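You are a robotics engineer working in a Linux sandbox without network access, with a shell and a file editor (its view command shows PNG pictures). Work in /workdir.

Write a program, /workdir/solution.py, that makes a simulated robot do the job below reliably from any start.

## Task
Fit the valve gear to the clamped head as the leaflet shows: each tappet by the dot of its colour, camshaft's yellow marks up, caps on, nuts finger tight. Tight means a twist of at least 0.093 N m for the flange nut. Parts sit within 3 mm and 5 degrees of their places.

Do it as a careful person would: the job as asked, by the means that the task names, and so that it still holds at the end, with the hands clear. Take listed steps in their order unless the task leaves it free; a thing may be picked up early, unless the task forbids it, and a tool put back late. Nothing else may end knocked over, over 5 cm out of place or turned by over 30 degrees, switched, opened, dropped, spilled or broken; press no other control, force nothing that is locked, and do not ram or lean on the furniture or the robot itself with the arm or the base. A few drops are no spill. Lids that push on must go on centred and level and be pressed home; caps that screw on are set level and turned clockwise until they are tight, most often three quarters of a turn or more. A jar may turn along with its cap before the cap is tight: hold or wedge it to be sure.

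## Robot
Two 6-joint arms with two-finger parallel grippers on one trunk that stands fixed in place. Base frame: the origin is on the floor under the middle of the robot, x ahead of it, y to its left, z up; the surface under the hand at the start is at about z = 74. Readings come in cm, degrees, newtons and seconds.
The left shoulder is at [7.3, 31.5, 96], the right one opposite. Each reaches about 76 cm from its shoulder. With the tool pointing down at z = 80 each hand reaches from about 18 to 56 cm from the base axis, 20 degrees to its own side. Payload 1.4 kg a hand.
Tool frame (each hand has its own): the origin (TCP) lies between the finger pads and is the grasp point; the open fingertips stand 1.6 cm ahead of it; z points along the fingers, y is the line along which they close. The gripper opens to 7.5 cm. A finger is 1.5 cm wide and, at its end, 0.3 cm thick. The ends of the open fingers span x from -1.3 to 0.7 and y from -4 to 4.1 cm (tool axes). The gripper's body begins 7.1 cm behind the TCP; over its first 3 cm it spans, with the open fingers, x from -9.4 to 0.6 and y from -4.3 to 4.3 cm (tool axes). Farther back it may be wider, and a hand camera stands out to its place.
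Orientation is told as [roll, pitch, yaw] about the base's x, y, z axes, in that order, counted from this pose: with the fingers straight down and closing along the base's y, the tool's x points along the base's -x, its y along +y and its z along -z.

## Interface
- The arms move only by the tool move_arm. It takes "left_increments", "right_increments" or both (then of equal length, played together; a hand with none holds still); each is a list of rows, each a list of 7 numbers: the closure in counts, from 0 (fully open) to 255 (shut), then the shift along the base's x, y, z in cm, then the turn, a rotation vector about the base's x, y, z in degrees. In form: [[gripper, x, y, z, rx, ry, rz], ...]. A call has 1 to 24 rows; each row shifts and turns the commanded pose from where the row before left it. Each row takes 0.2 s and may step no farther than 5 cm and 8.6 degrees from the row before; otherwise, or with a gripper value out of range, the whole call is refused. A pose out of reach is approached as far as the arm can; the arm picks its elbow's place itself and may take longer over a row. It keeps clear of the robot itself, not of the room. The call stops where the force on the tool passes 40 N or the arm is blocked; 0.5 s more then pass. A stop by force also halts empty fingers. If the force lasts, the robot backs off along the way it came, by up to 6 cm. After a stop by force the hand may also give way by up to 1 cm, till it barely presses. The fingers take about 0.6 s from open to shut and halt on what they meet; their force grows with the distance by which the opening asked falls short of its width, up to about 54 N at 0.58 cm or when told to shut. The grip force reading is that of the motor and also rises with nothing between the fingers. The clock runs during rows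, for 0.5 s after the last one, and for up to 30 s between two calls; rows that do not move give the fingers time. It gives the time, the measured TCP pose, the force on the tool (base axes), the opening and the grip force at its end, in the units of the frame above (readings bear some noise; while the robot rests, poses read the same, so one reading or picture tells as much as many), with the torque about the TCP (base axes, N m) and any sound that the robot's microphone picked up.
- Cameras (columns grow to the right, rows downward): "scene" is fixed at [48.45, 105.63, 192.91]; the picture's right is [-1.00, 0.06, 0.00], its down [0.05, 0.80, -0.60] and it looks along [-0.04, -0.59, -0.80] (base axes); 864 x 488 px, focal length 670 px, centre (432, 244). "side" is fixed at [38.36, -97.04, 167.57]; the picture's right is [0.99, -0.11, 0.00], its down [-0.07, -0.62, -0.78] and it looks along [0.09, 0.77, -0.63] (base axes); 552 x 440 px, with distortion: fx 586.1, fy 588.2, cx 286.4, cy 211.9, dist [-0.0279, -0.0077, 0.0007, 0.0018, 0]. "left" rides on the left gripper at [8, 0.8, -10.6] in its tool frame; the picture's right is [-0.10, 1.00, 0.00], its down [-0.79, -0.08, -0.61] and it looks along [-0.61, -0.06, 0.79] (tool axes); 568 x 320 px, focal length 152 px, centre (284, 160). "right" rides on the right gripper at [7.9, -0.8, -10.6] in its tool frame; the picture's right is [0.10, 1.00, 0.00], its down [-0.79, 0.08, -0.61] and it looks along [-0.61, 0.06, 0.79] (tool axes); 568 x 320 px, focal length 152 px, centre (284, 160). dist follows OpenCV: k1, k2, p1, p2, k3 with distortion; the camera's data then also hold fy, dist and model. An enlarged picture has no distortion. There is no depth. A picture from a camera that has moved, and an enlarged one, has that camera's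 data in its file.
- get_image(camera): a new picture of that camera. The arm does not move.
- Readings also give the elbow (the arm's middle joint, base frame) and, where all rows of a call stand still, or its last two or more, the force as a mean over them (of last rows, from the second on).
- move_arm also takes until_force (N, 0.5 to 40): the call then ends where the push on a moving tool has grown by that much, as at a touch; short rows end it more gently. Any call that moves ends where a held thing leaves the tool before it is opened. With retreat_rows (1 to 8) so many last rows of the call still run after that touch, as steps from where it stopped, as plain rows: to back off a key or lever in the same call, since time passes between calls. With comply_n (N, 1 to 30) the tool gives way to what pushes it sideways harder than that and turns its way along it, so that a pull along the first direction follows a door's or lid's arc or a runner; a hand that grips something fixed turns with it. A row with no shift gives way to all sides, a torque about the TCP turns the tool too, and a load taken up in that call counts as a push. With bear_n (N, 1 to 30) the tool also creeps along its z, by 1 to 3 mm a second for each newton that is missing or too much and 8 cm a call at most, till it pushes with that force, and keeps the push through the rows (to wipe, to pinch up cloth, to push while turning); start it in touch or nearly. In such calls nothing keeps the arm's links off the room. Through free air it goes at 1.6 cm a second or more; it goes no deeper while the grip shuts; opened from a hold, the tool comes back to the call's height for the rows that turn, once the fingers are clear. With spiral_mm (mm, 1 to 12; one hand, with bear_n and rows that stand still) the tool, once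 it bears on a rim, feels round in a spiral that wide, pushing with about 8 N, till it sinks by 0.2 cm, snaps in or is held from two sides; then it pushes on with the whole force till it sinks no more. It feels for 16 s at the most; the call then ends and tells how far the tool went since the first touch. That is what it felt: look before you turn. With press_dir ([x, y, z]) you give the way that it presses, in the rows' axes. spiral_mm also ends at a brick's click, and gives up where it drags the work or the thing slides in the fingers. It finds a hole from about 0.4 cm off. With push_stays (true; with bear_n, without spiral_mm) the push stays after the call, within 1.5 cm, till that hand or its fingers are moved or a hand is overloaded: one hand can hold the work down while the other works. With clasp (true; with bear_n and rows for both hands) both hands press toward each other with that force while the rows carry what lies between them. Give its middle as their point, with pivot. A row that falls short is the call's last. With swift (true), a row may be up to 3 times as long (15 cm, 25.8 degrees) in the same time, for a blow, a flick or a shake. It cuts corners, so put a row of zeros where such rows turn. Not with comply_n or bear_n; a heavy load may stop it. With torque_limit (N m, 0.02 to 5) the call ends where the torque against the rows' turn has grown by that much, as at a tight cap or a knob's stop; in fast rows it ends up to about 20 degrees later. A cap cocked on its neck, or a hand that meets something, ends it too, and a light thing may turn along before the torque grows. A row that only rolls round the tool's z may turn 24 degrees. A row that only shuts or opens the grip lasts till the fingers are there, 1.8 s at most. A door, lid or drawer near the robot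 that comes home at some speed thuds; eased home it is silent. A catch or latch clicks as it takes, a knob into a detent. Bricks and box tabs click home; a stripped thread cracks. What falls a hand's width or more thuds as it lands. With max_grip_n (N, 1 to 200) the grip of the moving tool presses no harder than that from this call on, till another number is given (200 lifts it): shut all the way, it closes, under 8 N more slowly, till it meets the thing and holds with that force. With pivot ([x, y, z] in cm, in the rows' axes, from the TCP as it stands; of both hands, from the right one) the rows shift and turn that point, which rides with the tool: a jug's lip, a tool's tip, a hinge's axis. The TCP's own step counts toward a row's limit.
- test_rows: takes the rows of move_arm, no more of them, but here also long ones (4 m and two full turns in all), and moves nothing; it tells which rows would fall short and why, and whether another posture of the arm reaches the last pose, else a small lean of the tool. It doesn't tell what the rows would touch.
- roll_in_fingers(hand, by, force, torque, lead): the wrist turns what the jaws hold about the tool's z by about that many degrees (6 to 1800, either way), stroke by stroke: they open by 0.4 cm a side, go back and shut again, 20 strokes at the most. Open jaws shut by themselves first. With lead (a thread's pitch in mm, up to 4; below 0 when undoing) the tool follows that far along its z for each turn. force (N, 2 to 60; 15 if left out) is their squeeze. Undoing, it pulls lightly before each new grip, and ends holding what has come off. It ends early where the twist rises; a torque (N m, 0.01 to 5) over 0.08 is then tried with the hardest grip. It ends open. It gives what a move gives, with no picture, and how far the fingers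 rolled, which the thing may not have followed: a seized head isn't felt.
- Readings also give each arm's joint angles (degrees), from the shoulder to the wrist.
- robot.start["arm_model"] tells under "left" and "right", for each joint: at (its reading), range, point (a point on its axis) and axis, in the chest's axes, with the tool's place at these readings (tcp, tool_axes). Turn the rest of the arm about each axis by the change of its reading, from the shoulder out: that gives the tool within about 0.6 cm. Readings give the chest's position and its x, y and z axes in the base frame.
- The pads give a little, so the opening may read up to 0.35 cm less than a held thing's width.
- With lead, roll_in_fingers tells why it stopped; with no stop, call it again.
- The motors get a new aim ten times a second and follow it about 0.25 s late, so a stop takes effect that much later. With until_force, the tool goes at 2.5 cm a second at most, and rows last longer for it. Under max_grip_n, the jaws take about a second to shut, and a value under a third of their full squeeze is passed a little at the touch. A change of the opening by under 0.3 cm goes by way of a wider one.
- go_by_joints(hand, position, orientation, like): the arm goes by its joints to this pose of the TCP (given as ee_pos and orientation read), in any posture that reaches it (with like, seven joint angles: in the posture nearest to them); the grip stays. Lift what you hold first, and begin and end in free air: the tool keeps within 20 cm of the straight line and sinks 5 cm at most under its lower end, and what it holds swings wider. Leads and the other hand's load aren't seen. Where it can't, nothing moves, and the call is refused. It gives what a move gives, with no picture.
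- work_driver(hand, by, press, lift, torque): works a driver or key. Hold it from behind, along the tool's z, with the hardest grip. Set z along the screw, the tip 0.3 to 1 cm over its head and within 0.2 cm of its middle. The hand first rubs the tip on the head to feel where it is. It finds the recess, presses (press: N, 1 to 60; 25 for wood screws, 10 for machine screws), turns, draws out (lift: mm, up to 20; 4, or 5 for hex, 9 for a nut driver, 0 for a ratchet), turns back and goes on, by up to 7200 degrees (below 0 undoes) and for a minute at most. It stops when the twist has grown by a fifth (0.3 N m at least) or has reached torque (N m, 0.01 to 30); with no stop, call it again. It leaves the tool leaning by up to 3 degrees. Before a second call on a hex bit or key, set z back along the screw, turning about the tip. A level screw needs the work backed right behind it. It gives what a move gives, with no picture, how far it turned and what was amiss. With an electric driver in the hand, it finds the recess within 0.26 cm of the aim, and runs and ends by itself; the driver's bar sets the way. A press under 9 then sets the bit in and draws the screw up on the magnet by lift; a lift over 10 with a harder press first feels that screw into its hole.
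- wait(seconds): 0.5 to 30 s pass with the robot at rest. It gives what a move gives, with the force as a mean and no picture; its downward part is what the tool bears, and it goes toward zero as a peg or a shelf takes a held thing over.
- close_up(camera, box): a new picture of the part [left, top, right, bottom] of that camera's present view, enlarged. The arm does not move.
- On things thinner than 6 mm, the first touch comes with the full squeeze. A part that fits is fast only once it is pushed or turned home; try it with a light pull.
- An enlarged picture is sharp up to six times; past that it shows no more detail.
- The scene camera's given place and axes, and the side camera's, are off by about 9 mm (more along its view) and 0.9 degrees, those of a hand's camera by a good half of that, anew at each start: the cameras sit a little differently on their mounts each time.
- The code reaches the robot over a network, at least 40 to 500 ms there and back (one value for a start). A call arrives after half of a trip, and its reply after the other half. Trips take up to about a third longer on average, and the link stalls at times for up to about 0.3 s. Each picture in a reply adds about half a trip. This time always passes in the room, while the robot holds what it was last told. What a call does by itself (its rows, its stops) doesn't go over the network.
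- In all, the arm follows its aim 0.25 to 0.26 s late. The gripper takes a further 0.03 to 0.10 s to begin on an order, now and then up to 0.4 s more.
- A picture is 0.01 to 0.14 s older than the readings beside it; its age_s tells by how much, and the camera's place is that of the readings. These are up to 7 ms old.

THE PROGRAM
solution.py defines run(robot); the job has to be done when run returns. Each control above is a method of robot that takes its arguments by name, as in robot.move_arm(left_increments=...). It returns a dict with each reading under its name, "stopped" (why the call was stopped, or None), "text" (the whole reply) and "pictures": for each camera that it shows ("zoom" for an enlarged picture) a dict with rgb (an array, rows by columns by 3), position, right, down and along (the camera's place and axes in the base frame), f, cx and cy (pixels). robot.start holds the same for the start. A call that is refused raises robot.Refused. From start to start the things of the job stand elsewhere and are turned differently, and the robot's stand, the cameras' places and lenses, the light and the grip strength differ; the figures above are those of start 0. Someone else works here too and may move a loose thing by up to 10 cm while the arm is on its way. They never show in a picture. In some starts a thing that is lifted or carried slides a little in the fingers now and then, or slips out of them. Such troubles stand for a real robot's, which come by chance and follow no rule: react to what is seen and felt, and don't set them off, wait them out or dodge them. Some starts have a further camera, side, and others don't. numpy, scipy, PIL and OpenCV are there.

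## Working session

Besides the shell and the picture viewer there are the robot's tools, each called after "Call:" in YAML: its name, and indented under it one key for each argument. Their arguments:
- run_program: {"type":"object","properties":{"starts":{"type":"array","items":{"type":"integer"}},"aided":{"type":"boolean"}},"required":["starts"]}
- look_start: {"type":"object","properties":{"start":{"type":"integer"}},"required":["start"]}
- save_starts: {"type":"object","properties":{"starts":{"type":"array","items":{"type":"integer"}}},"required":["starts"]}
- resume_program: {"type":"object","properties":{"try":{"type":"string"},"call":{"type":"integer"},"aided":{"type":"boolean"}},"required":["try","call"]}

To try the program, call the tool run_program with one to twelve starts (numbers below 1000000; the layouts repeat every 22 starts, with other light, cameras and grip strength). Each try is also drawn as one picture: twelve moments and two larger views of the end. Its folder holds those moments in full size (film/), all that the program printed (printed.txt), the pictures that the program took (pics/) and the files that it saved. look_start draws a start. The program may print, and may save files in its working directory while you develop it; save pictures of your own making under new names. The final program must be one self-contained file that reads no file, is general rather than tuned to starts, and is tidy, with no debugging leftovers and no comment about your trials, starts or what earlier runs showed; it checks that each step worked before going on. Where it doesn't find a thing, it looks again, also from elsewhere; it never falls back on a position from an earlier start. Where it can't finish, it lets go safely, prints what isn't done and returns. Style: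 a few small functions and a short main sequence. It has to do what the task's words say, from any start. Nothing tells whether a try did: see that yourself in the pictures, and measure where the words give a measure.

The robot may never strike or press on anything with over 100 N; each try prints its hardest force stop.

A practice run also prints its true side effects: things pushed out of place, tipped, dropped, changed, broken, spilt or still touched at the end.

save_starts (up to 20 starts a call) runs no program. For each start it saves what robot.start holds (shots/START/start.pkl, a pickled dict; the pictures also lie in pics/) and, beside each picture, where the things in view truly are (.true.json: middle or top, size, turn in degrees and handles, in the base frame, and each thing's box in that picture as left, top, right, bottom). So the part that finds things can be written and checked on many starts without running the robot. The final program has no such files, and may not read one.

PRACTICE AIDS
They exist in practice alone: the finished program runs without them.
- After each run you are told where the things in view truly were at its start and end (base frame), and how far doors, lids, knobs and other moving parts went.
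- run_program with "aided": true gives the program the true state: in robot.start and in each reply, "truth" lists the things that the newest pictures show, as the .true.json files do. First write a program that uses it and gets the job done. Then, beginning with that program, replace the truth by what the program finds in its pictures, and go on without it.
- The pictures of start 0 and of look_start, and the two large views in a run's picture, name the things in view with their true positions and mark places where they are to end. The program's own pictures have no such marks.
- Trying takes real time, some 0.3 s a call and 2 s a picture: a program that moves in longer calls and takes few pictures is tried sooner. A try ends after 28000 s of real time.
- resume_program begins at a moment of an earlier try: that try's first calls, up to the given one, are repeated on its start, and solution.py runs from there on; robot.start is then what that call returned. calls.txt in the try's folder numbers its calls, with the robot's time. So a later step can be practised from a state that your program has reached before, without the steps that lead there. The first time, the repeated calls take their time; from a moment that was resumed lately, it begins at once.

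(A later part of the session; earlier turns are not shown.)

Call:
run_program:
  starts: [150,144,153,152,0,3,10,7]

```text
start 150: the program ran to its end; ended at 11367 s after 6007 calls; force stops 1, the hardest at 40 N; side effects: none; picture: runs/044_start150/film.png
truly, at the start (base frame, cm): camshaft middle [31.5, -20.7, 77.9], turned -90.0 degrees; silver tappet middle [37.4, -2.1, 75.3], turned 124.0 degrees; black tappet middle [26.5, 10.7, 75.3], turned 84.0 degrees; black tappet middle [48.5, 5.6, 75.3], turned -10.0 degrees; silver tappet middle [32.4, 7.3, 75.3], turned -64.0 degrees; silver tappet middle [56.3, 17.7, 75.3], turned 61.0 degrees; black tappet middle [42.6, 10.7, 75.3], turned 31.0 degrees; black tappet middle [74.4, 6.7, 75.3], turned 109.0 degrees; silver tappet middle [57.5, 6.3, 75.3], turned 125.0 degrees; camshaft cap middle [60.4, -49.6, 75.0], turned -22.0 degrees; camshaft cap middle [49.1, -56.5, 75.0], turned -33.0 degrees; camshaft cap middle [49.8, -67.1, 75.0], turned -156.0 degrees; flange nut middle [47.5, -46.0, 74.7], turned 155.0 degrees; flange nut middle [40.2, -43.5, 74.7], turned -53.0 degrees; flange nut middle [42.6, -50.3, 74.7], turned -75.0 degrees; flange nut middle [37.6, -56.4, 74.7], turned 107.0 degrees
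truly, at the end (base frame, cm): camshaft middle [31.5, -20.7, 77.9], turned -90.0 degrees; silver tappet middle [48.2, -4.1, 82.7], turned -57.0 degrees; black tappet middle [48.7, -7.9, 82.7], turned 5.0 degrees; black tappet middle [28.4, -56.9, 75.3], turned 159.0 degrees; silver tappet middle [48.5, -22.6, 81.7], turned 111.0 degrees; silver tappet middle [48.5, -17.4, 81.7], turned -19.0 degrees; black tappet middle [48.5, -31.9, 81.7], turned -28.0 degrees; black tappet middle [74.4, 6.7, 75.3], turned 109.0 degrees; silver tappet middle [57.5, 6.3, 75.3], turned 125.0 degrees; camshaft cap middle [60.4, -49.6, 75.0], turned -22.0 degrees; camshaft cap middle [48.5, -20.0, 86.0], turned -89.0 degrees; camshaft cap middle [49.8, -67.1, 75.0], turned -156.0 degrees; flange nut middle [47.5, -46.0, 74.7], turned 155.0 degrees; flange nut middle [40.2, -43.5, 74.7], turned -53.0 degrees; flange nut middle [37.4, -52.9, 74.7], turned -75.0 degrees; flange nut middle [37.6, -56.4, 74.7], turned 107.0 degrees
ck tappet at x = 0, y = -11.9: it wouldn't go in
1255 black tappet at x = 0, y = -11.9: it wouldn't go in
1391 black tappet at x = 0, y = -11.9: it wouldn't go in
1557 black tappet at x = 0, y = -11.9: it wouldn't go in
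1708 black tappet at x = 0, y = -11.9: it wouldn't go in
1845 black tappet at x = 0, y = -11.9: it wouldn't go in
2013 black tappet at x = 0, y = -11.9: it wouldn't go in
2155 black tappet at x = 0, y = -11.9: stopped in row 6 (right hand): the arm was blocked; the commanded pose is now the measured one
2306 black tappet at x = 0, y = -11.9: it wouldn't go in
2475 black tappet at x = 0, y = -11.9: it wouldn't go in
2615 black tappet at x = 0, y = -11.9: stopped in row 6 (right hand): the arm was blocked; the commanded pose is now the measured one
2777 black tappet at x = 0, y = -11.9: it wouldn't go in
2909 black tappet at x = 0, y = -11.9: it wouldn't go in
3011 silver tappet at x = 0, y = -2.6: it didn't sit down
3018 silver tappet at x = 0, y = -2.6: it wasn't where it had been seen
3306 silver tappet at x = 0, y = -2.6: it wouldn't go in
3443 silver tappet at x = 0, y = -2.6: it wouldn't go in
3604 silver tappet at x = 0, y = -2.6: it wouldn't go in
3758 silver tappet at x = 0, y = -2.6: it wouldn't go in
3934 silver tappet at x = 0, y = -2.6: it wouldn't go in
4106 silver tappet at x = 0, y = -2.6: it wouldn't go in
4237 silver tappet at x = 0, y = -2.6: stopped in row 6 (right hand): the arm was blocked; the commanded pose is now the measured one
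4396 silver tappet at x = 0, y = -2.6: it wouldn't go in
4547 silver tappet at x = 0, y = -2.6: it wouldn't go in
4687 silver tappet at x = 0, y = -2.6: stopped in row 6 (right hand): the arm was blocked; the commanded pose is now the measured one
4769 silver tappet at x = 0, y = -2.6: stopped in row 6 (right hand): the arm was blocked; the commanded pose is now the measured one
4912 silver tappet at x = 0, y = -2.6: it wouldn't go in
5057 silver tappet at x = 0, y = -2.6: stopped in row 6 (right hand): the arm was blocked; the commanded pose is now the measured one
5237 silver tappet at x = 0, y = -2.6: it wouldn't go in
5404 silver tappet at x = 0, y = -2.6: it wouldn't go in
5521 silver tappet at x = 0, y = -2.6: it wouldn't go in
5690 silver tappet at x = 0, y = -2.6: it wouldn't go in
5837 silver tappet at x = 0, y = -2.6: it wouldn't go in
6006 [(np.str_('drop'), True), (np.str_('cock'), False), (np.str_('cock'), False), (np.str_('offset'), True), (np.str_('cock'), True), (None, True)]

start 144: the program ran to its end; ended at 11011 s after 6248 calls; force stops 2, the hardest at 40 N; side effects: none; picture: runs/044_start144/film.png
truly, at the start (base frame, cm): camshaft middle [31.5, -0.7, 77.9], turned -90.0 degrees; silver tappet middle [40.9, 23.7, 75.3], turned 100.0 degrees; black tappet middle [27.2, 31.5, 75.3], turned 160.0 degrees; black tappet middle [45.9, 33.0, 75.3], turned 148.0 degrees; silver tappet middle [35.1, 37.5, 75.3], turned -135.0 degrees; silver tappet middle [48.2, 46.7, 75.3], turned -39.0 degrees; black tappet middle [33.6, 28.3, 75.3], turned -177.0 degrees; black tappet middle [52.7, 36.4, 75.3], turned 60.0 degrees; silver tappet middle [68.4, 32.6, 75.3], turned 33.0 degrees; camshaft cap middle [64.9, -23.0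, 75.0], turned 138.0 degrees; camshaft cap middle [58.5, -36.5, 75.0], turned 124.0 degrees; camshaft cap middle [49.1, -39.1, 75.0], turned 2.0 degrees; flange nut middle [47.9, -25.6, 74.7], turned -115.0 degrees; flange nut middle [38.4, -24.2, 74.7], turned -78.0 degrees; flange nut middle [32.9, -38.0, 74.7], turned -95.0 degrees; flange nut middle [52.3, -25.6, 74.7], turned -17.0 degrees
truly, at the end (base frame, cm): camshaft middle [31.5, -0.7, 77.9], turned -90.0 degrees; silver tappet middle [48.5, 16.0, 81.7], turned -161.0 degrees; black tappet middle [37.2, -36.8, 75.3], turned 140.0 degrees; black tappet middle [43.2, 12.5, 83.7], turned 97.0 degrees; silver tappet middle [48.5, -2.6, 81.7], turned -73.0 degrees; silver tappet middle [45.7, -6.7, 83.3], turned -113.0 degrees; black tappet middle [48.5, -11.9, 81.7], turned -161.0 degrees; black tappet middle [48.5, 11.9, 81.7], turned -10.0 degrees; silver tappet middle [29.4, 30.5, 75.3], turned 58.0 degrees; camshaft cap middle [64.9, -23.0, 75.0], turned 138.0 degrees; camshaft cap middle [46.2, 2.6, 83.1], turned -91.0 degrees; camshaft cap middle [48.5, 0.0, 86.0], turned 88.0 degrees; flange nut middle [47.9, -25.6, 74.7], turned -115.0 degrees; flange nut middle [38.4, -24.2, 74.7], turned -78.0 degrees; flange nut middle [32.9, -38.0, 74.7], turned -95.0 degrees; flange nut middle [52.3, -25.6, 74.7], turned -17.0 degrees
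stopped in row 4 (left hand): the arm was blocked; the commanded pose is now the measured one
4823 silver tappet at x = 0, y = 2.6: stopped in row 4 (left hand): the arm was blocked; the commanded pose is now the measured one
4947 silver tappet at x = 0, y = 2.6: stopped in row 4 (left hand): the arm was blocked; the commanded pose is now the measured one
5011 silver tappet at x = 0, y = 2.6: stopped in row 4 (left hand): the arm was blocked; the commanded pose is now the measured one
5134 silver tappet at x = 0, y = 2.6: stopped in row 4 (left hand): the arm was blocked; the commanded pose is now the measured one
5220 silver tappet at x = 0, y = 2.6: stopped in row 4 (left hand): the arm was blocked; the commanded pose is now the measured one
5339 silver tappet at x = 0, y = 2.6: stopped in row 4 (left hand): the arm was blocked; the commanded pose is now the measured one
5418 silver tappet at x = 0, y = 2.6: stopped in row 4 (left hand): the arm was blocked; the commanded pose is now the measured one
5538 silver tappet at x = 0, y = 2.6: stopped in row 4 (left hand): the arm was blocked; the commanded pose is now the measured one
5625 silver tappet at x = 0, y = 2.6: stopped in row 4 (left hand): the arm was blocked; the commanded pose is now the measured one
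5786 silver tappet at x = 0, y = 2.6: stopped in row 4 (left hand): the arm was blocked; the commanded pose is now the measured one
5868 silver tappet at x = 0, y = 2.6: stopped in row 4 (left hand): the arm was blocked; the commanded pose is now the measured one
5935 silver tappet at x = 0, y = 2.6: stopped in row 4 (left hand): the arm was blocked; the commanded pose is now the measured one
6061 silver tappet at x = 0, y = 2.6: stopped in row 4 (left hand): the arm was blocked; the commanded pose is now the measured one
6086 silver tappet at x = 0, y = 2.6: stopped in row 7 (left hand): the held thing left the tool; the commanded pose is now the measured one
6224 silver tappet at x = 0, y = 2.6: it stood differently from how it had seemed
6230 silver tappet at x = 0, y = 2.6: it stood differently from how it had seemed
6235 silver tappet at x = 0, y = 2.6: it stood differently from how it had seemed
6239 silver tappet at x = 0, y = 2.6: it stood differently from how it had seemed
6246 silver tappet at x = 0, y = 2.6: it wasn't where it had been seen
6247 [(np.str_('cock'), True), (np.str_('drop'), False), (np.str_('cock'), True), (np.str_('offset'), False), (np.str_('drop'), True), (None, False)]

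start 153: the program ran to its end; ended at 5830 s after 2945 calls; force stops 0; side effects: none; picture: runs/044_start153/film.png
truly, at the start (base frame, cm): camshaft middle [36.5, 14.3, 77.9], turned -90.0 degrees; silver tappet middle [31.9, 44.5, 75.3], turned 23.0 degrees; black tappet middle [36.1, 50.0, 75.3], turned 14.0 degrees; black tappet middle [45.4, 43.1, 75.3], turned -23.0 degrees; silver tappet middle [41.9, 53.7, 75.3], turned 117.0 degrees; silver tappet middle [50.3, 53.9, 75.3], turned -63.0 degrees; black tappet middle [41.9, 24.7, 75.3], turned -95.0 degrees; black tappet middle [63.8, 46.9, 75.3], turned 25.0 degrees; silver tappet middle [55.8, 43.8, 75.3], turned 57.0 degrees; camshaft cap middle [73.8, -8.8, 75.0], turned 124.0 degrees; camshaft cap middle [63.8, -11.2, 75.0], turned 180.0 degrees; camshaft cap middle [66.6, -20.5, 75.0], turned -40.0 degrees; flange nut middle [42.6, -3.7, 74.7], turned -180.0 degrees; flange nut middle [50.8, -11.9, 74.7], turned 63.0 degrees; flange nut middle [44.3, -20.4, 74.7], turned 71.0 degrees; flange nut middle [58.7, -19.6, 74.7], turned -65.0 degrees
truly, at the end (base frame, cm): camshaft middle [36.5, 14.3, 77.9], turned -90.0 degrees; silver tappet middle [53.5, 31.0, 81.7], turned -166.0 degrees; black tappet middle [53.7, 26.7, 82.7], turned -74.0 degrees; black tappet middle [53.5, 3.1, 81.7], turned 157.0 degrees; silver tappet middle [53.6, 12.4, 82.9], turned -34.0 degrees; silver tappet middle [60.2, 55.2, 75.3], turned -59.0 degrees; black tappet middle [41.9, 24.7, 75.3], turned -95.0 degrees; black tappet middle [63.8, 46.9, 75.3], turned 25.0 degrees; silver tappet middle [53.5, 17.6, 81.7], turned 163.0 degrees; camshaft cap middle [53.5, 15.0, 86.0], turned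 -90.0 degrees; camshaft cap middle [63.8, -11.2, 75.0], turned 180.0 degrees; camshaft cap middle [56.9, 21.3, 83.2], turned -151.0 degrees; flange nut middle [42.6, -3.7, 74.7], turned -180.0 degrees; flange nut middle [50.8, -11.9, 74.7], turned 63.0 degrees; flange nut middle [44.3, -20.4, 74.7], turned 71.0 degrees; flange nut middle [58.7, -19.6, 74.7], turned -65.0 degrees
207 black tappet at x = 0, y = -11.9: it didn't sit down
396 silver tappet at x = 0, y = 16: it didn't sit down
404 silver tappet at x = 0, y = 16: it wasn't where it had been seen
523 silver tappet at x = 0, y = 16: it wasn't where it had been seen
663 silver tappet at x = 0, y = 16: something was in the hand's way
701 silver tappet at x = 0, y = 16: something was in the hand's way
743 silver tappet at x = 0, y = 16: something was in the hand's way
781 silver tappet at x = 0, y = 16: something was in the hand's way
881 silver tappet at x = 0, y = 16: stopped in row 6 (left hand): the arm was blocked; the commanded pose is now the measured one
977 silver tappet at x = 0, y = 16: stopped in row 6 (left hand): the arm was blocked; the commanded pose is now the measured one
1148 silver tappet at x = 0, y = 16: it wouldn't go in
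1252 silver tappet at x = 0, y = 16: stopped in row 6 (left hand): the arm was blocked; the commanded pose is now the measured one
1410 silver tappet at x = 0, y = 16: it wouldn't go in
1552 silver tappet at x = 0, y = 16: stopped in row 6 (left hand): the arm was blocked; the commanded pose is now the measured one
1647 silver tappet at x = 0, y = 16: stopped in row 6 (left hand): the arm was blocked; the commanded pose is now the measured one
1780 silver tappet at x = 0, y = 16: stopped in row 6 (left hand): the arm was blocked; the commanded pose is now the measured one
1949 silver tappet at x = 0, y = 16: it wouldn't go in
2119 silver tappet at x = 0, y = 16: it wouldn't go in
2293 silver tappet at x = 0, y = 16: it wouldn't go in
2454 silver tappet at x = 0, y = 16: it wouldn't go in
2624 silver tappet at x = 0, y = 16: it wouldn't go in
2698 cap at x = 0, y = 0: it wasn't on its seat
2944 [(np.str_('offset'), True), (np.str_('cock'), True), (np.str_('cock'), True), (np.str_('drop'), False), (np.str_('offset'), True), (None, True)]

start 152: the program ran to its end; ended at 751 s after 374 calls; force stops 0; side effects: none; picture: runs/044_start152/film.png
truly, at the start (base frame, cm): camshaft middle [26.5, 4.3, 77.9], turned -90.0 degrees; silver tappet middle [34.7, 29.8, 75.3], turned -30.0 degrees; black tappet middle [20.8, 41.9, 75.3], turned 143.0 degrees; black tappet middle [43.3, 43.0, 75.3], turned -123.0 degrees; silver tappet middle [30.1, 40.8, 75.3], turned 30.0 degrees; silver tappet middle [44.4, 51.6, 75.3], turned -26.0 degrees; black tappet middle [45.1, 30.1, 75.3], turned -91.0 degrees; black tappet middle [64.0, 40.4, 75.3], turned -19.0 degrees; silver tappet middle [54.6, 35.3, 75.3], turned -138.0 degrees; camshaft cap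 middle [48.9, -23.6, 75.0], turned -60.0 degrees; camshaft cap middle [45.8, -30.0, 75.0], turned -93.0 degrees; camshaft cap middle [43.7, -42.2, 75.0], turned 51.0 degrees; flange nut middle [30.9, -4.2, 74.7], turned 83.0 degrees; flange nut middle [33.1, -15.4, 74.7], turned -111.0 degrees; flange nut middle [20.5, -27.2, 74.7], turned -70.0 degrees; flange nut middle [41.0, -23.4, 74.7], turned 89.0 degrees
truly, at the end (base frame, cm): camshaft middle [43.5, 4.4, 85.0], turned -90.0 degrees; silver tappet middle [34.7, 29.8, 75.3], turned -30.0 degrees; black tappet middle [20.8, 41.9, 75.3], turned 143.0 degrees; black tappet middle [43.3, 43.0, 75.3], turned -123.0 degrees; silver tappet middle [30.1, 40.8, 75.3], turned 30.0 degrees; silver tappet middle [44.4, 51.6, 75.3], turned -26.0 degrees; black tappet middle [45.1, 30.1, 75.3], turned -91.0 degrees; black tappet middle [64.0, 40.4, 75.3], turned -19.0 degrees; silver tappet middle [54.6, 35.3, 75.3], turned -138.0 degrees; camshaft cap middle [48.9, -23.6, 75.0], turned -60.0 degrees; camshaft cap middle [45.8, -30.0, 75.0], turned -93.0 degrees; camshaft cap middle [43.5, 24.5, 86.0], turned -90.0 degrees; flange nut middle [40.8, 24.5, 87.6], turned 165.0 degrees; flange nut middle [33.1, -15.4, 74.7], turned -111.0 degrees; flange nut middle [20.5, -27.2, 74.7], turned -70.0 degrees; flange nut middle [41.0, -23.4, 74.7], turned 89.0 degrees
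374 True

start 0: the program ran to its end; ended at 711 s after 496 calls; force stops 1, the hardest at 40 N; side effects: none; picture: runs/044_start0/film.png
truly, at the start (base frame, cm): camshaft middle [36.5, 14.3, 77.9], turned -90.0 degrees; silver tappet middle [42.5, 37.2, 75.3], turned -37.0 degrees; black tappet middle [37.6, 45.9, 75.3], turned 142.0 degrees; black tappet middle [57.1, 41.0, 75.3], turned -111.0 degrees; silver tappet middle [39.4, 60.6, 75.3], turned 156.0 degrees; silver tappet middle [60.7, 47.3, 75.3], turned -120.0 degrees; black tappet middle [52.9, 50.7, 75.3], turned -57.0 degrees; black tappet middle [63.4, 56.7, 75.3], turned -175.0 degrees; silver tappet middle [66.3, 33.5, 75.3], turned 94.0 degrees; camshaft cap middle [58.1, -14.3, 75.0], turned -135.0 degrees; camshaft cap middle [56.6, -26.6, 75.0], turned -51.0 degrees; camshaft cap middle [67.2, -26.9, 75.0], turned 100.0 degrees; flange nut middle [31.6, -6.9, 74.7], turned -83.0 degrees; flange nut middle [50.6, -14.8, 74.7], turned -23.0 degrees; flange nut middle [39.9, -12.5, 74.7], turned 158.0 degrees; flange nut middle [41.8, -19.6, 74.7], turned 83.0 degrees
truly, at the end (base frame, cm): camshaft middle [36.5, 14.3, 77.9], turned -90.0 degrees; silver tappet middle [53.5, 31.0, 81.7], turned 124.0 degrees; black tappet middle [53.5, 26.9, 81.7], turned 33.0 degrees; black tappet middle [57.1, 41.0, 75.3], turned -111.0 degrees; silver tappet middle [53.5, 12.4, 81.7], turned 112.0 degrees; silver tappet middle [53.5, 17.6, 81.7], turned -170.0 degrees; black tappet middle [53.5, 3.0, 83.0], turned -155.0 degrees; black tappet middle [63.4, 56.7, 75.3], turned -175.0 degrees; silver tappet middle [66.3, 33.5, 75.3], turned 94.0 degrees; camshaft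 cap middle [58.1, -14.3, 75.0], turned -135.0 degrees; camshaft cap middle [53.5, 15.0, 86.0], turned 90.0 degrees; camshaft cap middle [67.2, -26.9, 75.0], turned 100.0 degrees; flange nut middle [31.6, -6.9, 74.7], turned -83.0 degrees; flange nut middle [50.6, -14.8, 74.7], turned -23.0 degrees; flange nut middle [39.9, -12.5, 74.7], turned 158.0 degrees; flange nut middle [41.8, -19.6, 74.7], turned 83.0 degrees
251 silver tappet at x = 0, y = -2.6: it didn't sit down
278 silver tappet at x = 0, y = -2.6: something was in the hand's way
446 silver tappet at x = 0, y = 2.6: it stood differently from how it had seemed
495 [(np.str_('offset'), True), (np.str_('drop'), True), (np.str_('cock'), True), (np.str_('cock'), True), (np.str_('cock'), True), (None, True)]

start 3: the program ran to its end; ended at 11127 s after 6222 calls; force stops 10, the hardest at 42 N; side effects: none; picture: runs/044_start3/film.png
truly, at the start (base frame, cm): camshaft middle [26.5, -25.7, 77.9], turned -90.0 degrees; silver tappet middle [20.2, -10.4, 75.3], turned 142.0 degrees; black tappet middle [28.6, 8.3, 75.3], turned -95.0 degrees; black tappet middle [43.4, 0.8, 75.3], turned -85.0 degrees; silver tappet middle [22.2, 9.9, 75.3], turned 74.0 degrees; silver tappet middle [46.9, 9.3, 75.3], turned -174.0 degrees; black tappet middle [35.4, -0.5, 75.3], turned -87.0 degrees; black tappet middle [51.4, 4.2, 75.3], turned 81.0 degrees; silver tappet middle [53.8, -8.7, 75.3], turned 177.0 degrees; camshaft cap middle [62.5, -45.1, 75.0], turned -109.0 degrees; camshaft cap middle [53.4, -57.0, 75.0], turned -102.0 degrees; camshaft cap middle [47.1, -72.9, 75.0], turned 152.0 degrees; flange nut middle [41.8, -50.6, 74.7], turned -66.0 degrees; flange nut middle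 [34.8, -51.4, 74.7], turned -89.0 degrees; flange nut middle [38.6, -62.2, 74.7], turned -129.0 degrees; flange nut middle [32.8, -59.8, 74.7], turned 156.0 degrees
truly, at the end (base frame, cm): camshaft middle [26.5, -25.7, 77.9], turned -90.0 degrees; silver tappet middle [43.5, -22.4, 81.7], turned -139.0 degrees; black tappet middle [43.5, -13.1, 81.7], turned -147.0 degrees; black tappet middle [43.4, 0.8, 75.3], turned -85.0 degrees; silver tappet middle [43.5, -27.6, 81.7], turned 10.0 degrees; silver tappet middle [43.5, -9.0, 81.7], turned -132.0 degrees; black tappet middle [43.5, -36.9, 81.7], turned -131.0 degrees; black tappet middle [51.4, 4.2, 75.3], turned 81.0 degrees; silver tappet middle [53.8, -8.7, 75.3], turned 177.0 degrees; camshaft cap middle [43.6, -25.0, 86.0], turned -90.0 degrees; camshaft cap middle [41.6, -33.1, 83.0], turned 67.0 degrees; camshaft cap middle [47.1, -72.9, 75.0], turned 152.0 degrees; flange nut middle [41.8, -50.6, 74.7], turned -66.0 degrees; flange nut middle [34.8, -51.4, 74.7], turned -89.0 degrees; flange nut middle [38.6, -62.2, 74.7], turned -129.0 degrees; flange nut middle [31.5, -68.1, 74.7], turned 140.0 degrees
 black tappet at x = 0, y = 11.9: it wouldn't go in
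1943 black tappet at x = 0, y = 11.9: stopped in row 5 (right hand): the arm was blocked; the commanded pose is now the measured one
2099 black tappet at x = 0, y = 11.9: it wouldn't go in
2254 black tappet at x = 0, y = 11.9: it wouldn't go in
2429 black tappet at x = 0, y = 11.9: it wouldn't go in
2588 black tappet at x = 0, y = 11.9: it wouldn't go in
2752 black tappet at x = 0, y = 11.9: it wouldn't go in
2917 black tappet at x = 0, y = 11.9: it wouldn't go in
3049 black tappet at x = 0, y = 11.9: it wouldn't go in
3148 black tappet at x = 0, y = -11.9: it didn't sit down
3177 black tappet at x = 0, y = -11.9: something was in the hand's way
3265 silver tappet at x = 0, y = -2.6: it wasn't on its seat
3433 silver tappet at x = 0, y = -2.6: stopped in row 4 (right hand): the force on the tool passed its limit at 40 N (the readings are from after the stop); the commanded pose is now the measured one
3538 silver tappet at x = 0, y = -2.6: stopped in row 6 (right hand): the arm was blocked; the commanded pose is now the measured one
3699 silver tappet at x = 0, y = -2.6: it wouldn't go in
3832 silver tappet at x = 0, y = -2.6: stopped in row 6 (right hand): the arm was blocked; the commanded pose is now the measured one
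3966 silver tappet at x = 0, y = -2.6: it wouldn't go in
4111 silver tappet at x = 0, y = -2.6: it wouldn't go in
4240 silver tappet at x = 0, y = -2.6: it wouldn't go in
4388 silver tappet at x = 0, y = -2.6: it wouldn't go in
4514 silver tappet at x = 0, y = -2.6: it wouldn't go in
4670 silver tappet at x = 0, y = -2.6: it wouldn't go in
4829 silver tappet at x = 0, y = -2.6: it wouldn't go in
4943 silver tappet at x = 0, y = -2.6: stopped in row 6 (right hand): the arm was blocked; the commanded pose is now the measured one
5103 silver tappet at x = 0, y = -2.6: it wouldn't go in
5256 silver tappet at x = 0, y = -2.6: it wouldn't go in
5381 silver tappet at x = 0, y = -2.6: it wouldn't go in
5479 silver tappet at x = 0, y = -2.6: stopped in row 6 (right hand): the arm was blocked; the commanded pose is now the measured one
5616 silver tappet at x = 0, y = -2.6: it wouldn't go in
5753 silver tappet at x = 0, y = -2.6: it wouldn't go in
5904 silver tappet at x = 0, y = -2.6: it wouldn't go in
5993 cap at x = 0, y = 0: it wasn't on its seat
6221 [(np.str_('offset'), False), (np.str_('cock'), True), (np.str_('drop'), False), (np.str_('cock'), True), (np.str_('offset'), True), (None, True)]

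start 10: the program ran to its end; ended at 1211 s after 757 calls; force stops 0; side effects: none; picture: runs/044_start10/film.png
truly, at the start (base frame, cm): camshaft middle [41.5, -0.7, 77.9], turned -90.0 degrees; silver tappet middle [35.9, 13.9, 75.3], turned 128.0 degrees; black tappet middle [38.7, 32.5, 75.3], turned 177.0 degrees; black tappet middle [55.8, 29.0, 75.3], turned -69.0 degrees; silver tappet middle [50.3, 44.7, 75.3], turned -166.0 degrees; silver tappet middle [43.7, 31.1, 75.3], turned -177.0 degrees; black tappet middle [39.2, 25.4, 75.3], turned -95.0 degrees; black tappet middle [70.6, 39.1, 75.3], turned -67.0 degrees; silver tappet middle [66.9, 23.7, 75.3], turned 139.0 degrees; camshaft cap middle [67.8, -28.1, 75.0], turned -21.0 degrees; camshaft cap middle [72.6, -45.2, 75.0], turned 19.0 degrees; camshaft cap middle [54.6, -52.5, 75.0], turned -84.0 degrees; flange nut middle [43.8, -29.1, 74.7], turned 88.0 degrees; flange nut middle [40.3, -29.7, 74.7], turned -170.0 degrees; flange nut middle [55.8, -26.9, 74.7], turned -34.0 degrees; flange nut middle [45.5, -38.4, 74.7], turned -62.0 degrees
truly, at the end (base frame, cm): camshaft middle [41.5, -0.7, 77.9], turned -90.0 degrees; silver tappet middle [58.5, -2.6, 81.7], turned -166.0 degrees; black tappet middle [58.5, 11.9, 81.7], turned 167.0 degrees; black tappet middle [54.0, 13.7, 83.6], turned -77.0 degrees; silver tappet middle [58.3, 16.0, 82.7], turned -139.0 degrees; silver tappet middle [58.5, 2.6, 81.7], turned 173.0 degrees; black tappet middle [58.6, -11.7, 82.7], turned 74.0 degrees; black tappet middle [70.6, 39.1, 75.3], turned -67.0 degrees; silver tappet middle [66.9, 23.7, 75.3], turned 139.0 degrees; camshaft cap middle [58.6, 0.0, 86.0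], turned -90.0 degrees; camshaft cap middle [72.6, -45.2, 75.0], turned 19.0 degrees; camshaft cap middle [55.1, -13.0, 83.0], turned -177.0 degrees; flange nut middle [43.8, -29.1, 74.7], turned 88.0 degrees; flange nut middle [40.3, -29.7, 74.7], turned -170.0 degrees; flange nut middle [55.8, -26.9, 74.7], turned -34.0 degrees; flange nut middle [45.5, -38.4, 74.7], turned -62.0 degrees
125 black tappet at x = 0, y = 11.9: it wasn't on its seat
523 cap at x = 0, y = 0: it wasn't on its seat
756 [(np.str_('cock'), True), (np.str_('drop'), True), (np.str_('offset'), True), (np.str_('cock'), True), (np.str_('cock'), True), (None, True)]

start 7: the program ran to its end; ended at 8774 s after 5216 calls; force stops 1, the hardest at 42 N; side effects: none; picture: runs/044_start7/film.png
truly, at the start (base frame, cm): camshaft middle [36.5, 4.3, 77.9], turned -90.0 degrees; silver tappet middle [32.2, 37.4, 75.3], turned -98.0 degrees; black tappet middle [40.8, 31.1, 75.3], turned -87.0 degrees; black tappet middle [65.4, 16.8, 75.3], turned 53.0 degrees; silver tappet middle [34.1, 44.7, 75.3], turned -89.0 degrees; silver tappet middle [53.1, 49.6, 75.3], turned -121.0 degrees; black tappet middle [41.4, 40.0, 75.3], turned -121.0 degrees; black tappet middle [71.7, 39.5, 75.3], turned -157.0 degrees; silver tappet middle [64.2, 29.8, 75.3], turned -13.0 degrees; camshaft cap middle [61.1, -22.4, 75.0], turned -56.0 degrees; camshaft cap middle [66.7, -33.7, 75.0], turned -24.0 degrees; camshaft cap middle [56.3, -42.5, 75.0], turned 142.0 degrees; flange nut middle [41.9, -16.9, 74.7], turned 18.0 degrees; flange nut middle [37.9, -22.8, 74.7], turned -90.0 degrees; flange nut middle [45.4, -25.0, 74.7], turned -132.0 degrees; flange nut middle [54.7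, -22.5, 74.7], turned -58.0 degrees
truly, at the end (base frame, cm): camshaft middle [36.5, 4.3, 77.9], turned -90.0 degrees; silver tappet middle [53.5, 7.6, 81.7], turned -152.0 degrees; black tappet middle [46.4, 36.4, 75.6], turned 122.0 degrees; black tappet middle [65.4, 16.8, 75.3], turned 53.0 degrees; silver tappet middle [53.5, 2.4, 81.7], turned -129.0 degrees; silver tappet middle [53.5, 21.0, 81.7], turned 138.0 degrees; black tappet middle [53.5, 16.9, 81.7], turned 153.0 degrees; black tappet middle [53.7, -7.0, 82.8], turned 52.0 degrees; silver tappet middle [64.2, 29.8, 75.3], turned -13.0 degrees; camshaft cap middle [61.1, -22.4, 75.0], turned -56.0 degrees; camshaft cap middle [66.7, -33.7, 75.0], turned -24.0 degrees; camshaft cap middle [53.6, 5.0, 86.0], turned 90.0 degrees; flange nut middle [41.9, -16.9, 74.7], turned 18.0 degrees; flange nut middle [37.9, -22.8, 74.7], turned -90.0 degrees; flange nut middle [45.4, -25.0, 74.7], turned -132.0 degrees; flange nut middle [54.7, -22.5, 74.7], turned -58.0 degrees
as blocked; the commanded pose is now the measured one
1111 black tappet at x = 0, y = 11.9: it wouldn't go in
1296 black tappet at x = 0, y = 11.9: it wouldn't go in
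1459 black tappet at x = 0, y = 11.9: it wouldn't go in
1622 black tappet at x = 0, y = 11.9: it wouldn't go in
1774 black tappet at x = 0, y = 11.9: it wouldn't go in
1925 black tappet at x = 0, y = 11.9: it wouldn't go in
2096 black tappet at x = 0, y = 11.9: it wouldn't go in
2275 black tappet at x = 0, y = 11.9: it wouldn't go in
2461 black tappet at x = 0, y = 11.9: it wouldn't go in
2630 black tappet at x = 0, y = 11.9: it wouldn't go in
2791 black tappet at x = 0, y = 11.9: it wouldn't go in
2966 black tappet at x = 0, y = 11.9: it wouldn't go in
3158 silver tappet at x = 0, y = -2.6: it didn't sit down
3164 silver tappet at x = 0, y = -2.6: it stood differently from how it had seemed
3177 silver tappet at x = 0, y = -2.6: it wasn't where it had been seen
3506 silver tappet at x = 0, y = -2.6: stopped in row 4 (right hand): the arm was blocked; the commanded pose is now the measured one
3512 silver tappet at x = 0, y = -2.6: something was in the hand's way
3516 silver tappet at x = 0, y = -2.6: something was in the hand's way
3521 silver tappet at x = 0, y = -2.6: stopped in row 11 (right hand): the arm was blocked; the commanded pose is now the measured one
3527 silver tappet at x = 0, y = -2.6: something was in the hand's way
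3640 silver tappet at x = 0, y = -2.6: something was in the hand's way
3823 silver tappet at x = 0, y = -2.6: it wouldn't go in
4003 silver tappet at x = 0, y = -2.6: it wouldn't go in
4190 silver tappet at x = 0, y = -2.6: it wouldn't go in
4374 silver tappet at x = 0, y = -2.6: it wouldn't go in
4559 silver tappet at x = 0, y = -2.6: it wouldn't go in
4563 silver tappet at x = 0, y = -2.6: stopped in row 11 (right hand): the arm was blocked; the commanded pose is now the measured one
4567 silver tappet at x = 0, y = -2.6: something was in the hand's way
4751 silver tappet at x = 0, y = -2.6: it wouldn't go in
4941 silver tappet at x = 0, y = -2.6: it wouldn't go in
5042 silver tappet at x = 0, y = 16: it didn't sit down
5071 silver tappet at x = 0, y = 16: stopped in row 5 (left hand): the force on the tool passed its limit at 42 N (the readings are from after the stop); the commanded pose is now the measured one
5215 [(np.str_('offset'), False), (np.str_('drop'), True), (np.str_('cock'), False), (np.str_('cock'), True), (np.str_('drop'), True), (None, True)]
```

```bash
cd /workdir && cat src/h_job.py
```

```text
# ---------------------------------------------------------------- taking and leaving parts

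def measure(bench, arm, part, reach):
    """Corrects a loose part's frame by a look from where the hand is. Tells whether the part was in sight.

    A look that reaches far also checks how the part lies, and is followed by a wider one if it finds nothing.
    """
    kind = part.kind
    view = arm.look(kind.shape.box(part.frame, reach + 0.8), bench.things(part))
    if view.shows(carry(part.frame, kind.shape.points)).mean() < 0.3:
        return False
    if kind is SHAFT:
        steps = combinations(*[spread(reach, 0.28)] * 2, [0], [0], spread(30 * reach, 10), spread(2 * reach, 1))
        frame, match = fit_shape([(view, CAMSHAFT)], part.frame, [0.5, 0.5, 0.3, 1, 5, 2], steps=steps, cell=0.2)
    else:
        evidence, frame, match = fit_loose(view, kind, part.frame, reach, 24 * reach)
        if reach >= 1 and match > 0.2:
            ground = carry(frame, kind.shape.points)[:, 2].min()
            rivals = fit_lies(view, kind, view.project(carry(frame, 0.6 * kind.height * Z)), ground)
            _, frame, match = max([(FAVOUR * evidence, frame, match)] + [fit for fit in rivals if fit[2] > match - 0.05],
                                  key=lambda fit: fit[0])
        frame = kind.nearest(kind.settled(frame), part.frame)
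    if match > GOOD_MATCH - 0.07 * part.lie:
        part.frame = frame
        return True
    if 1 <= reach < 2:
        return measure(bench, arm, part, 2.0)
    bench.forget(part)
    bench.phantoms.append(part.frame)
    raise Mishap("it wasn't where it had been seen")


def measure_from_afar(bench, arm, part):
    """Tries to measure a part that is hidden from the hand that comes for it."""
    for swing in (0, -40, 40):
        if bench.go_and_see(arm, part.frame[:3, 3], swing, 24):
            arm.sight_deck(bench.things())
            if measure(bench, arm, part, 1.0):
                return


def gripping(arm, firm):
    """Whether the team's fingers stand as wide as they should on the part."""
    return all(-0.35 < mate.opening - mate.width < 0.04 if firm else 0.6 * mate.width < mate.opening < mate.width + 1
               for mate in arm.team)


def check_grip(arm, firm):
    if not gripping(arm, firm):
        raise Mishap("it slipped")


def refit(bench, arm):
    """Checks the grip, and looks at how the part sits in the fingers."""
    check_grip(arm, True)
    shape = arm.part.kind.shape
    sights = [(mate.look(shape.box(arm.tool @ arm.held, 1.3), bench.things(arm.part)), shape) for mate in arm.team]
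    guess, pivot = arm.tool @ arm.held, arm.tool @ pose(BITE)
    slides = combinations(spread(0.75, 0.15), [0], spread(0.9, 0.15), [0], spread(18, 1.5 if shape is CAMSHAFT else 6), [0])
    (frame, match), (slid, slid_match) = (
        fit_shape(sights, guess, slack, pivot, steps, 0.1)
        for slack, steps in (([0.1, 0.03, 0.1, 2, 2, 1], None), ([0.4, 0.03, 0.4, 2, 8, 1], slides)))
    if max(match, slid_match) < GOOD_MATCH - 0.1:
        raise Mishap("it had shifted in the fingers")
    for mate in arm.team:
        mate.held = inv(mate.tool) @ (slid if slid_match > match + 0.05 else frame)


def reach_for(bench, arm, part, grip, staying):
    """Brings the open fingers round the part, with the tool at this frame on it."""
    if hidden((backed(part.frame @ grip, HOVER) @ arm.mount)[:3, 3], [part.frame[:3, 3] + Z], bench.things(part))[0]:
        measure_from_afar(bench, arm, part)
    arm.set_opening(arm.width + PLAY)
    bench.travel(arm, backed(part.frame @ grip, HOVER), staying)
    arm.sight_deck(bench.things())
    measure(bench, arm, part, 1.0)
    if strain(arm, part.frame @ grip, arm.width + PLAY - 0.2, 0, bench.things(part), part.frame[:3, 3]) > 1.5 * BARRED:
        raise Mishap("it stood differently from how it had seemed")
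    arm.move(backed(part.frame @ grip, 1.9))
    measure(bench, arm, part, 0.28)
    arm.glide(part.frame @ grip, 0.12, backed)


def pick(bench, part, grips, firm):
    """Grips the part with one hand or both and lifts it. Returns the arm that leads."""
    team = []
    for arm, grip in grips.items():
        arm.width = LOBE_WIDTH if len(grips) > 1 else part.kind.width
        reach_for(bench, arm, part, grip, team)
        team.append(arm)
    for arm, grip in grips.items():
        arm.team, arm.part, arm.held = sorted(team, key=lambda mate: mate is not arm), part, inv(arm.tool) @ part.frame
        arm.held[1, 3] = inv(grip)[1, 3]
    arm.set_opening(0)
    if not gripping(arm, firm):
        if arm.opening > 0.5 * arm.width:
            open_and_leave(arm, PLAY)
        raise Mishap("the fingers didn't close on it properly")
    for mate in team:
        mate.load = part.kind.weight / len(team)
    lift_off(arm, raised if firm else backed)
    check_grip(arm, firm)
    return arm


def lift_off(arm, lift):
    """Lifts the held part, and lets go of one that won't come up."""
    start = arm.tool
    for _ in range(2):
        if arm.move(lift(start, HOVER), pace=0.8) or gap(start, arm.tool)[0] > HOVER / 2 or not gripping(arm, False):
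            return
    arm.move(start, pace=0.5, push=0 * Z)
    set_down_here(arm)
    raise Mishap("it wouldn't come up")


def open_and_leave(arm, ease):
    """Opens the fingers by so much round the part and draws back."""
    arm.set_opening(max(arm.width, arm.opening) + ease)
    for mate in arm.team:
        mate.team, mate.part, mate.load = [mate], None, 0
        mate.move(backed(mate.tool, 1.5), backed(mate.tool, HOVER), pace=0.8)


def let_go(arm, ease):
    """Takes the load off the hand and leaves the part, which then counts as standing where it is."""
    arm.move(arm.tool, push=-arm.load * Z)
    arm.part.frame = arm.tool @ arm.held
    open_and_leave(arm, ease)


def set_down_here(arm):
    """Lowers a hand till what it holds bears on something, and lets go."""
    height = np.inf
    while 2.5 < arm.tool[2, 3] < height - 0.4:
        height = arm.tool[2, 3]
        arm.move(raised(arm.tool, -1), push=0 * Z)
    let_go(arm, PLAY)


def put_down(bench, arm, frame):
    part, tool = arm.part, frame @ inv(arm.held)
    bench.travel(arm, raised(tool, HOVER))
    part.frame = arm.tool @ arm.held
    arm.sight_deck(bench.things())
    check_grip(arm, False)
    arm.glide(raised(tool, 1.5 if arm.load else 0.5), 0.25)
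    arm.move(raised(tool, -0.1), pace=0.3, push=0 * Z)
    arm.move(tool, push=-(arm.load + 2) * Z)
    let_go(arm, PLAY)
    frame = pose(np.r_[part.frame[:2, 3], frame[2, 3]], frame)
    part.frame = frame if part.kind is SHAFT else part.kind.settled(frame)


# ---------------------------------------------------------------- fitting parts

PITCH, NUT_ON_STUD = 0.125, 0.7


def take_bearings(bench, arm, seat):
    """Corrects the arm's model by a look at the deck or, where that is hidden, at the seat's landmark."""
    if arm.part:
        arm.part.frame = arm.tool @ arm.held
    if all([mate.sight_deck(bench.things()) for mate in arm.team]) or not seat.landmark:
        return
    shape, frame = seat.landmark
    view = arm.look(shape.box(frame, 1), [thing for thing in bench.things()[1:] if shape is PEDESTAL or thing[0] is not CAP])
    steps = combinations(*[spread(0.4, 0.1)] * 2, [0], [0], [0], [0])
    seen, match = fit_shape([(view, shape)], frame, [0.2, 0.2, 0.1, 0.2, 0.2, 0.3], steps=steps, cell=0.1)
    if match > GOOD_MATCH:
        view.frame = frame @ inv(seen) @ view.frame
        arm.learn(view)


def height_over(arm, frame):
    return (arm.tool @ arm.held - frame)[2, 3]


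def set_in(bench, arm, seat, frame, low):
    """Lines the held part up over the frame and lowers it to the height low, trying again where it catches."""
    kind, surely_in = seat.kind, low + (0.17 if seat.kind is NUTS else 0.45)
    aside = 0.35 * Y * np.sign(min(frame[1, 3] - np.array(PEDESTALS), key=abs)) * (kind.shape is TAPPET)

    def tool_at(height, offset=0 * Z):
        return pose(height * Z + offset) @ frame @ inv(arm.held)

    bench.travel(arm, tool_at(kind.mouth + 3, aside))
    take_bearings(bench, arm, seat)
    refit(bench, arm)
    arm.glide(tool_at(kind.mouth + 0.9, aside), 0.3)
    for attempt in range(4):
        take_bearings(bench, arm, seat)
        refit(bench, arm)
        arm.glide(tool_at(kind.mouth + 0.2), 0.07)
        arm.move(tool_at(max(kind.mouth - 0.7, low)), pace=0.15, push=0 * Z)
        arm.move(tool_at(low), pace=0.3, push=0 * Z)
        if kind is NUTS or kind is not SHAFT and height_over(arm, frame) > surely_in:
            arm.move(tool_at(low), push=-3 * Z)
        if attempt and kind is not SHAFT and height_over(arm, frame) > surely_in:
            arm.feel_round()
        if height_over(arm, frame) < surely_in + 0.08 * bool(attempt):
            return
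        arm.move(raised(arm.tool, 0.5), pace=0.5, push=0 * Z)
        arm.move(tool_at(kind.mouth + 0.9), pace=0.5)
    raise Mishap("it wouldn't go in")


def look_at_fit(bench, arm, seat, part):
    """Corrects the frame of a part on its seat by a look. Returns its height over the seat."""
    take_bearings(bench, arm, seat)
    kind, swivel = seat.kind, 30 * (seat.kind is NUTS)
    guess = pose(seat.frame[:3, 3], turn(turn_of(part.frame)[2] * Z))
    view = arm.look(kind.shape.box(raised(guess, 0.7), 1.3), bench.things(part))
    steps = combinations(*[spread(0.12, 0.12)] * 2, np.arange(-0.1, kind.mouth + 0.1, 0.07), [0], [0], spread(swivel, 6))
    frame, match = fit_shape([(view, kind.shape)], guess, [0.08, 0.08, 0.5, 2, 2, swivel], steps=steps, cell=0.08)
    if match < (0.65 if kind is NUTS else 0.4):
        return np.inf
    part.frame = frame
    return (frame - seat.frame)[2, 3]


def look_at_lean(bench, arm, seat, part, height):
    """Corrects the frame of a part that has caught askew at about this height over its seat."""
    shape = seat.kind.shape
    guess, lean = raised(pose(seat.frame[:3, 3], levelled(part.frame)), height), 75 / np.ptp(shape.points, axis=0).max()
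    view = arm.look(shape.box(guess, 1.3), bench.things(part))
    steps = combinations(*[spread(0.9, 0.15)] * 2, spread(0.3, 0.3), *[spread(lean, lean / 3)] * 2, [0])
    frame, match = fit_shape([(view, shape)], guess, [0.5, 0.5, 0.3, lean / 2, lean / 2, 3], steps=steps)
    part.frame = frame if match > 0.55 else guess


def press_home(bench, arm, seat, part):
    """Presses on a part's top with the shut fingers, and draws it to its place. Returns the height over its seat that they felt."""
    pokes = holds_at(seat.kind.height)
    pokes[:, 0, 3] -= [np.average(tip[:, 0], weights=np.exp(-tip[:, 2] / 0.1)) for tip in carry(pokes, FINGERTIP)]
    tools = ((seat.frame @ yaws(np.arange(0, 360, 10)))[:, None] @ pokes).reshape(-1, 4, 4)
    costs = strain(arm, tools, 0, HOVER, bench.things(part), carry(seat.frame, HOVER * Z)) + gap(arm.tool, tools)[1] / 45
    tool, off = tools[costs.argmin()], ((part.frame - seat.frame) @ [0, 0, seat.kind.height, 1])[:3]
    arm.set_opening(0)
    bench.travel(arm, raised(tool, HOVER))
    take_bearings(bench, arm, seat)
    arm.glide(pose(off + 0.4 * Z) @ tool, 0.2)
    arm.move(pose(off * (1, 1, 0.6)) @ tool, tool, pace=0.3, push=0 * Z)
    arm.move(tool, push=-6 * Z, rest=4)
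    height = (arm.tool - tool)[2, 3]
    arm.move(arm.tool, push=0 * Z)
    arm.move(raised(tool, HOVER))
    return height


def screw_on(bench, arm, seat, frame, arc):
    """Turns the nut that sits on its stud in strokes of this arc, till it is so tight that it forces the fingers apart."""
    part, height = arm.part, NUT_ON_STUD
    grip = inv(arm.held)

    def tools_at(angles):
        return raised(frame, height) @ yaws(-np.array(angles, float)) @ grip

    for stroke in range(9 * 360 // arc):
        narrowest, push = arm.opening, -3 * Z * (height > 0.45)
        for angles in np.split(np.arange(10, arc + 1, 10), arc // 20 if height < 0.12 + PITCH * arc / 360 else 1):
            height = max(height - PITCH * 10 * len(angles) / 360, 0)
            arm.move(*tools_at(angles), push=push)
            narrowest = min(narrowest, arm.opening)
            if arm.opening > narrowest + 0.045 and height < 0.3:
                return let_go(arm, PLAY)
        if push.any():
            arm.move(arm.tool, push=0 * Z)
        part.frame, arm.part = raised(frame, height), None
        arm.set_opening(NUTS.span)
        arm.move(*tools_at(range(arc - 10, -1, -10)))
        if (stroke + 1) * arc % 360 == 0:
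            seen = look_at_fit(bench, arm, seat, part)
            height = np.clip(seen, 0, 1) if seen < np.inf else height
        arm.move(*tools_at([0]))
        arm.set_opening(0)
        arm.part = part
        check_grip(arm, False)
    raise Mishap("it wouldn't tighten")


def fit_nut(bench, arm, seat, arc, frame):
    """Screws the held nut onto its stud, and checks that it didn't bind on the way down."""
    part = arm.part
    set_in(bench, arm, seat, frame, NUT_ON_STUD - 0.1)
    screw_on(bench, arm, seat, frame, arc)
    if 0.5 < look_at_fit(bench, arm, seat, part) < np.inf:
        raise Mishap("it bound before it was down")


def seat_firmly(bench, arm, seat, part):
    """Presses a part home, from where it leans if it has caught, and checks by feel and by sight that it sits."""
    for _ in range(4):
        felt = press_home(bench, arm, seat, part)
        seen = look_at_fit(bench, arm, seat, part)
        if felt < -0.5:
            bench.forget(part)
            raise Mishap("it wasn't on its seat")
        if min(felt, seen) < 0.25:
            return
        look_at_lean(bench, arm, seat, part, felt)
    raise Mishap("it didn't sit down")


def fit_other(bench, arm, seat, frame):
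    """Sets the held part in as deep as the fingers have room, and seats it. One that slips out over the seat may drop in."""
    kind, part = seat.kind, arm.part

    def room(heights, ease):
        return room_around(carry(raised(frame, heights) @ inv(arm.held), hand_points(arm.width + ease)), bench.things(part))

    lows = np.linspace(0, kind.let_go, 8)
    low = lows[np.minimum(room(lows, kind.ease), 0.2).argmax()]
    ease = PLAY if room(low, PLAY) > 0.2 and kind is not SHAFT else kind.ease
    try:
        set_in(bench, arm, seat, frame, low)
    except Mishap:
        if gripping(arm, False) or kind is SHAFT or norm((arm.tool @ arm.held - frame)[:2, 3]) > 1:
            raise
        arm.part, part.frame = None, raised(frame, kind.mouth)
    else:
        let_go(arm, ease)
    seat_firmly(bench, arm, seat, part)


def fit(bench, arm, seat, arc, frame):
    part = arm.part
    if seat.kind is NUTS:
        fit_nut(bench, arm, seat, arc, frame)
    else:
        fit_other(bench, arm, seat, frame)
    part.frame, part.fitted = pose(seat.frame[:3, 3], turn(turn_of(part.frame)[2] * Z)), True


# ---------------------------------------------------------------- the job

def recover(bench, seat):
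    """Frees the hands after a mishap: what they still hold is put down, what they have lost is forgotten."""
    for arm in bench.arms:
        if arm.part and any(mate.opening < 0.5 * mate.width for mate in arm.team):
            arm.part.frame = arm.tool @ arm.held
            bench.forget(arm.part)
            for mate in arm.team:
                mate.team = [mate]
                if mate.opening > 0.5 * mate.width:
                    set_down_here(mate)
                mate.part, mate.load = None, 0
    for arm in bench.arms:
        if arm.tool[2, 3] < 18 and not arm.part:
            arm.move(backed(arm.tool, HOVER))
        elif arm.tool[2, 3] < 18:
            lift_off(arm, raised)
        if arm.part:
            put_down(bench, arm, pose(REST_MIDDLE + ON_REST * Z) if arm.team[1:] else Errand(bench, seat, 2).best_stopover(arm))


def next_step(bench, seat, errand):
    """Rights a fallen part, or takes one to a stopover or to the seat. Tells whether it sits there."""
    part, grips, firm, turned_over = errand.first_grip()
    arm = pick(bench, part, grips, firm)
    way = (0, seat.frame) if arm.team[1:] else firm and errand.way_to_seat(arm)
    if way:
        fit(bench, arm, seat, *way)
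    else:
        put_down(bench, arm, errand.best_stopover(arm, firm) if turned_over is None else turned_over)
    return part.fitted


def fill(bench, seat):
    """Brings a part to the seat, step by step and through mishaps. Tells whether it sits there."""
    mishaps, shaken = [], False
    for _ in range(20):
        try:
            if shaken:
                recover(bench, seat)
            shaken = False
            bench.survey(seat.kind)
            if next_step(bench, seat, Errand(bench, seat, min(len(mishaps), 4))):
                return True
        except (Mishap, bench.robot.Refused) as mishap:
            print(f"{seat.name}: {mishap}")
            mishaps, shaken = [*mishaps, str(mishap)], True
            if mishaps.count(NOT_FOUND) > 3:
                break
    with suppress(Mishap, bench.robot.Refused):
        recover(bench, seat)
    return False


def seats_in_order(dots):
    """The seats in the leaflet's order: black tappets, silver tappets, camshaft, caps, nuts."""
    bearings = [pose((0, y, BEARING)) for y in PEDESTALS]
    nearest = [min(bearings, key=lambda bearing: abs(bearing[1, 3] - y)) for y in BORES]
    return ([Seat(kind, (0, y, TAPPET_SEAT), (PEDESTAL, bearing))
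             for kind in (BLACK, SILVER) for y, dot, bearing in zip(BORES, dots, nearest) if dot is kind]
            + [Seat(SHAFT, (0, 0, BEARING))]
            + [Seat(CAPS, bearing[:3, 3], (PEDESTAL, bearing)) for bearing in bearings]
            + [Seat(NUTS, carry(bearing, (x, 0, CAPS.height)), (CAPPED, bearing)) for bearing in bearings for x in (STUD_X, -STUD_X)])


def run(robot):
    bench = Bench(robot)
    try:
        seats = seats_in_order(bench.set_up())
    except (Mishap, robot.Refused) as mishap:
        print(f"Nothing is done: {mishap}.")
        return
    while seats and fill(bench, seats[0]):
        seats.pop(0)
    for arm in bench.arms:
        with suppress(Mishap, robot.Refused):
            if arm.part:
                set_down_here(arm)
            bench.park(arm)
    print("Not done: " + "; ".join(seat.name for seat in seats) if seats else "The valve gear is fitted.")
```

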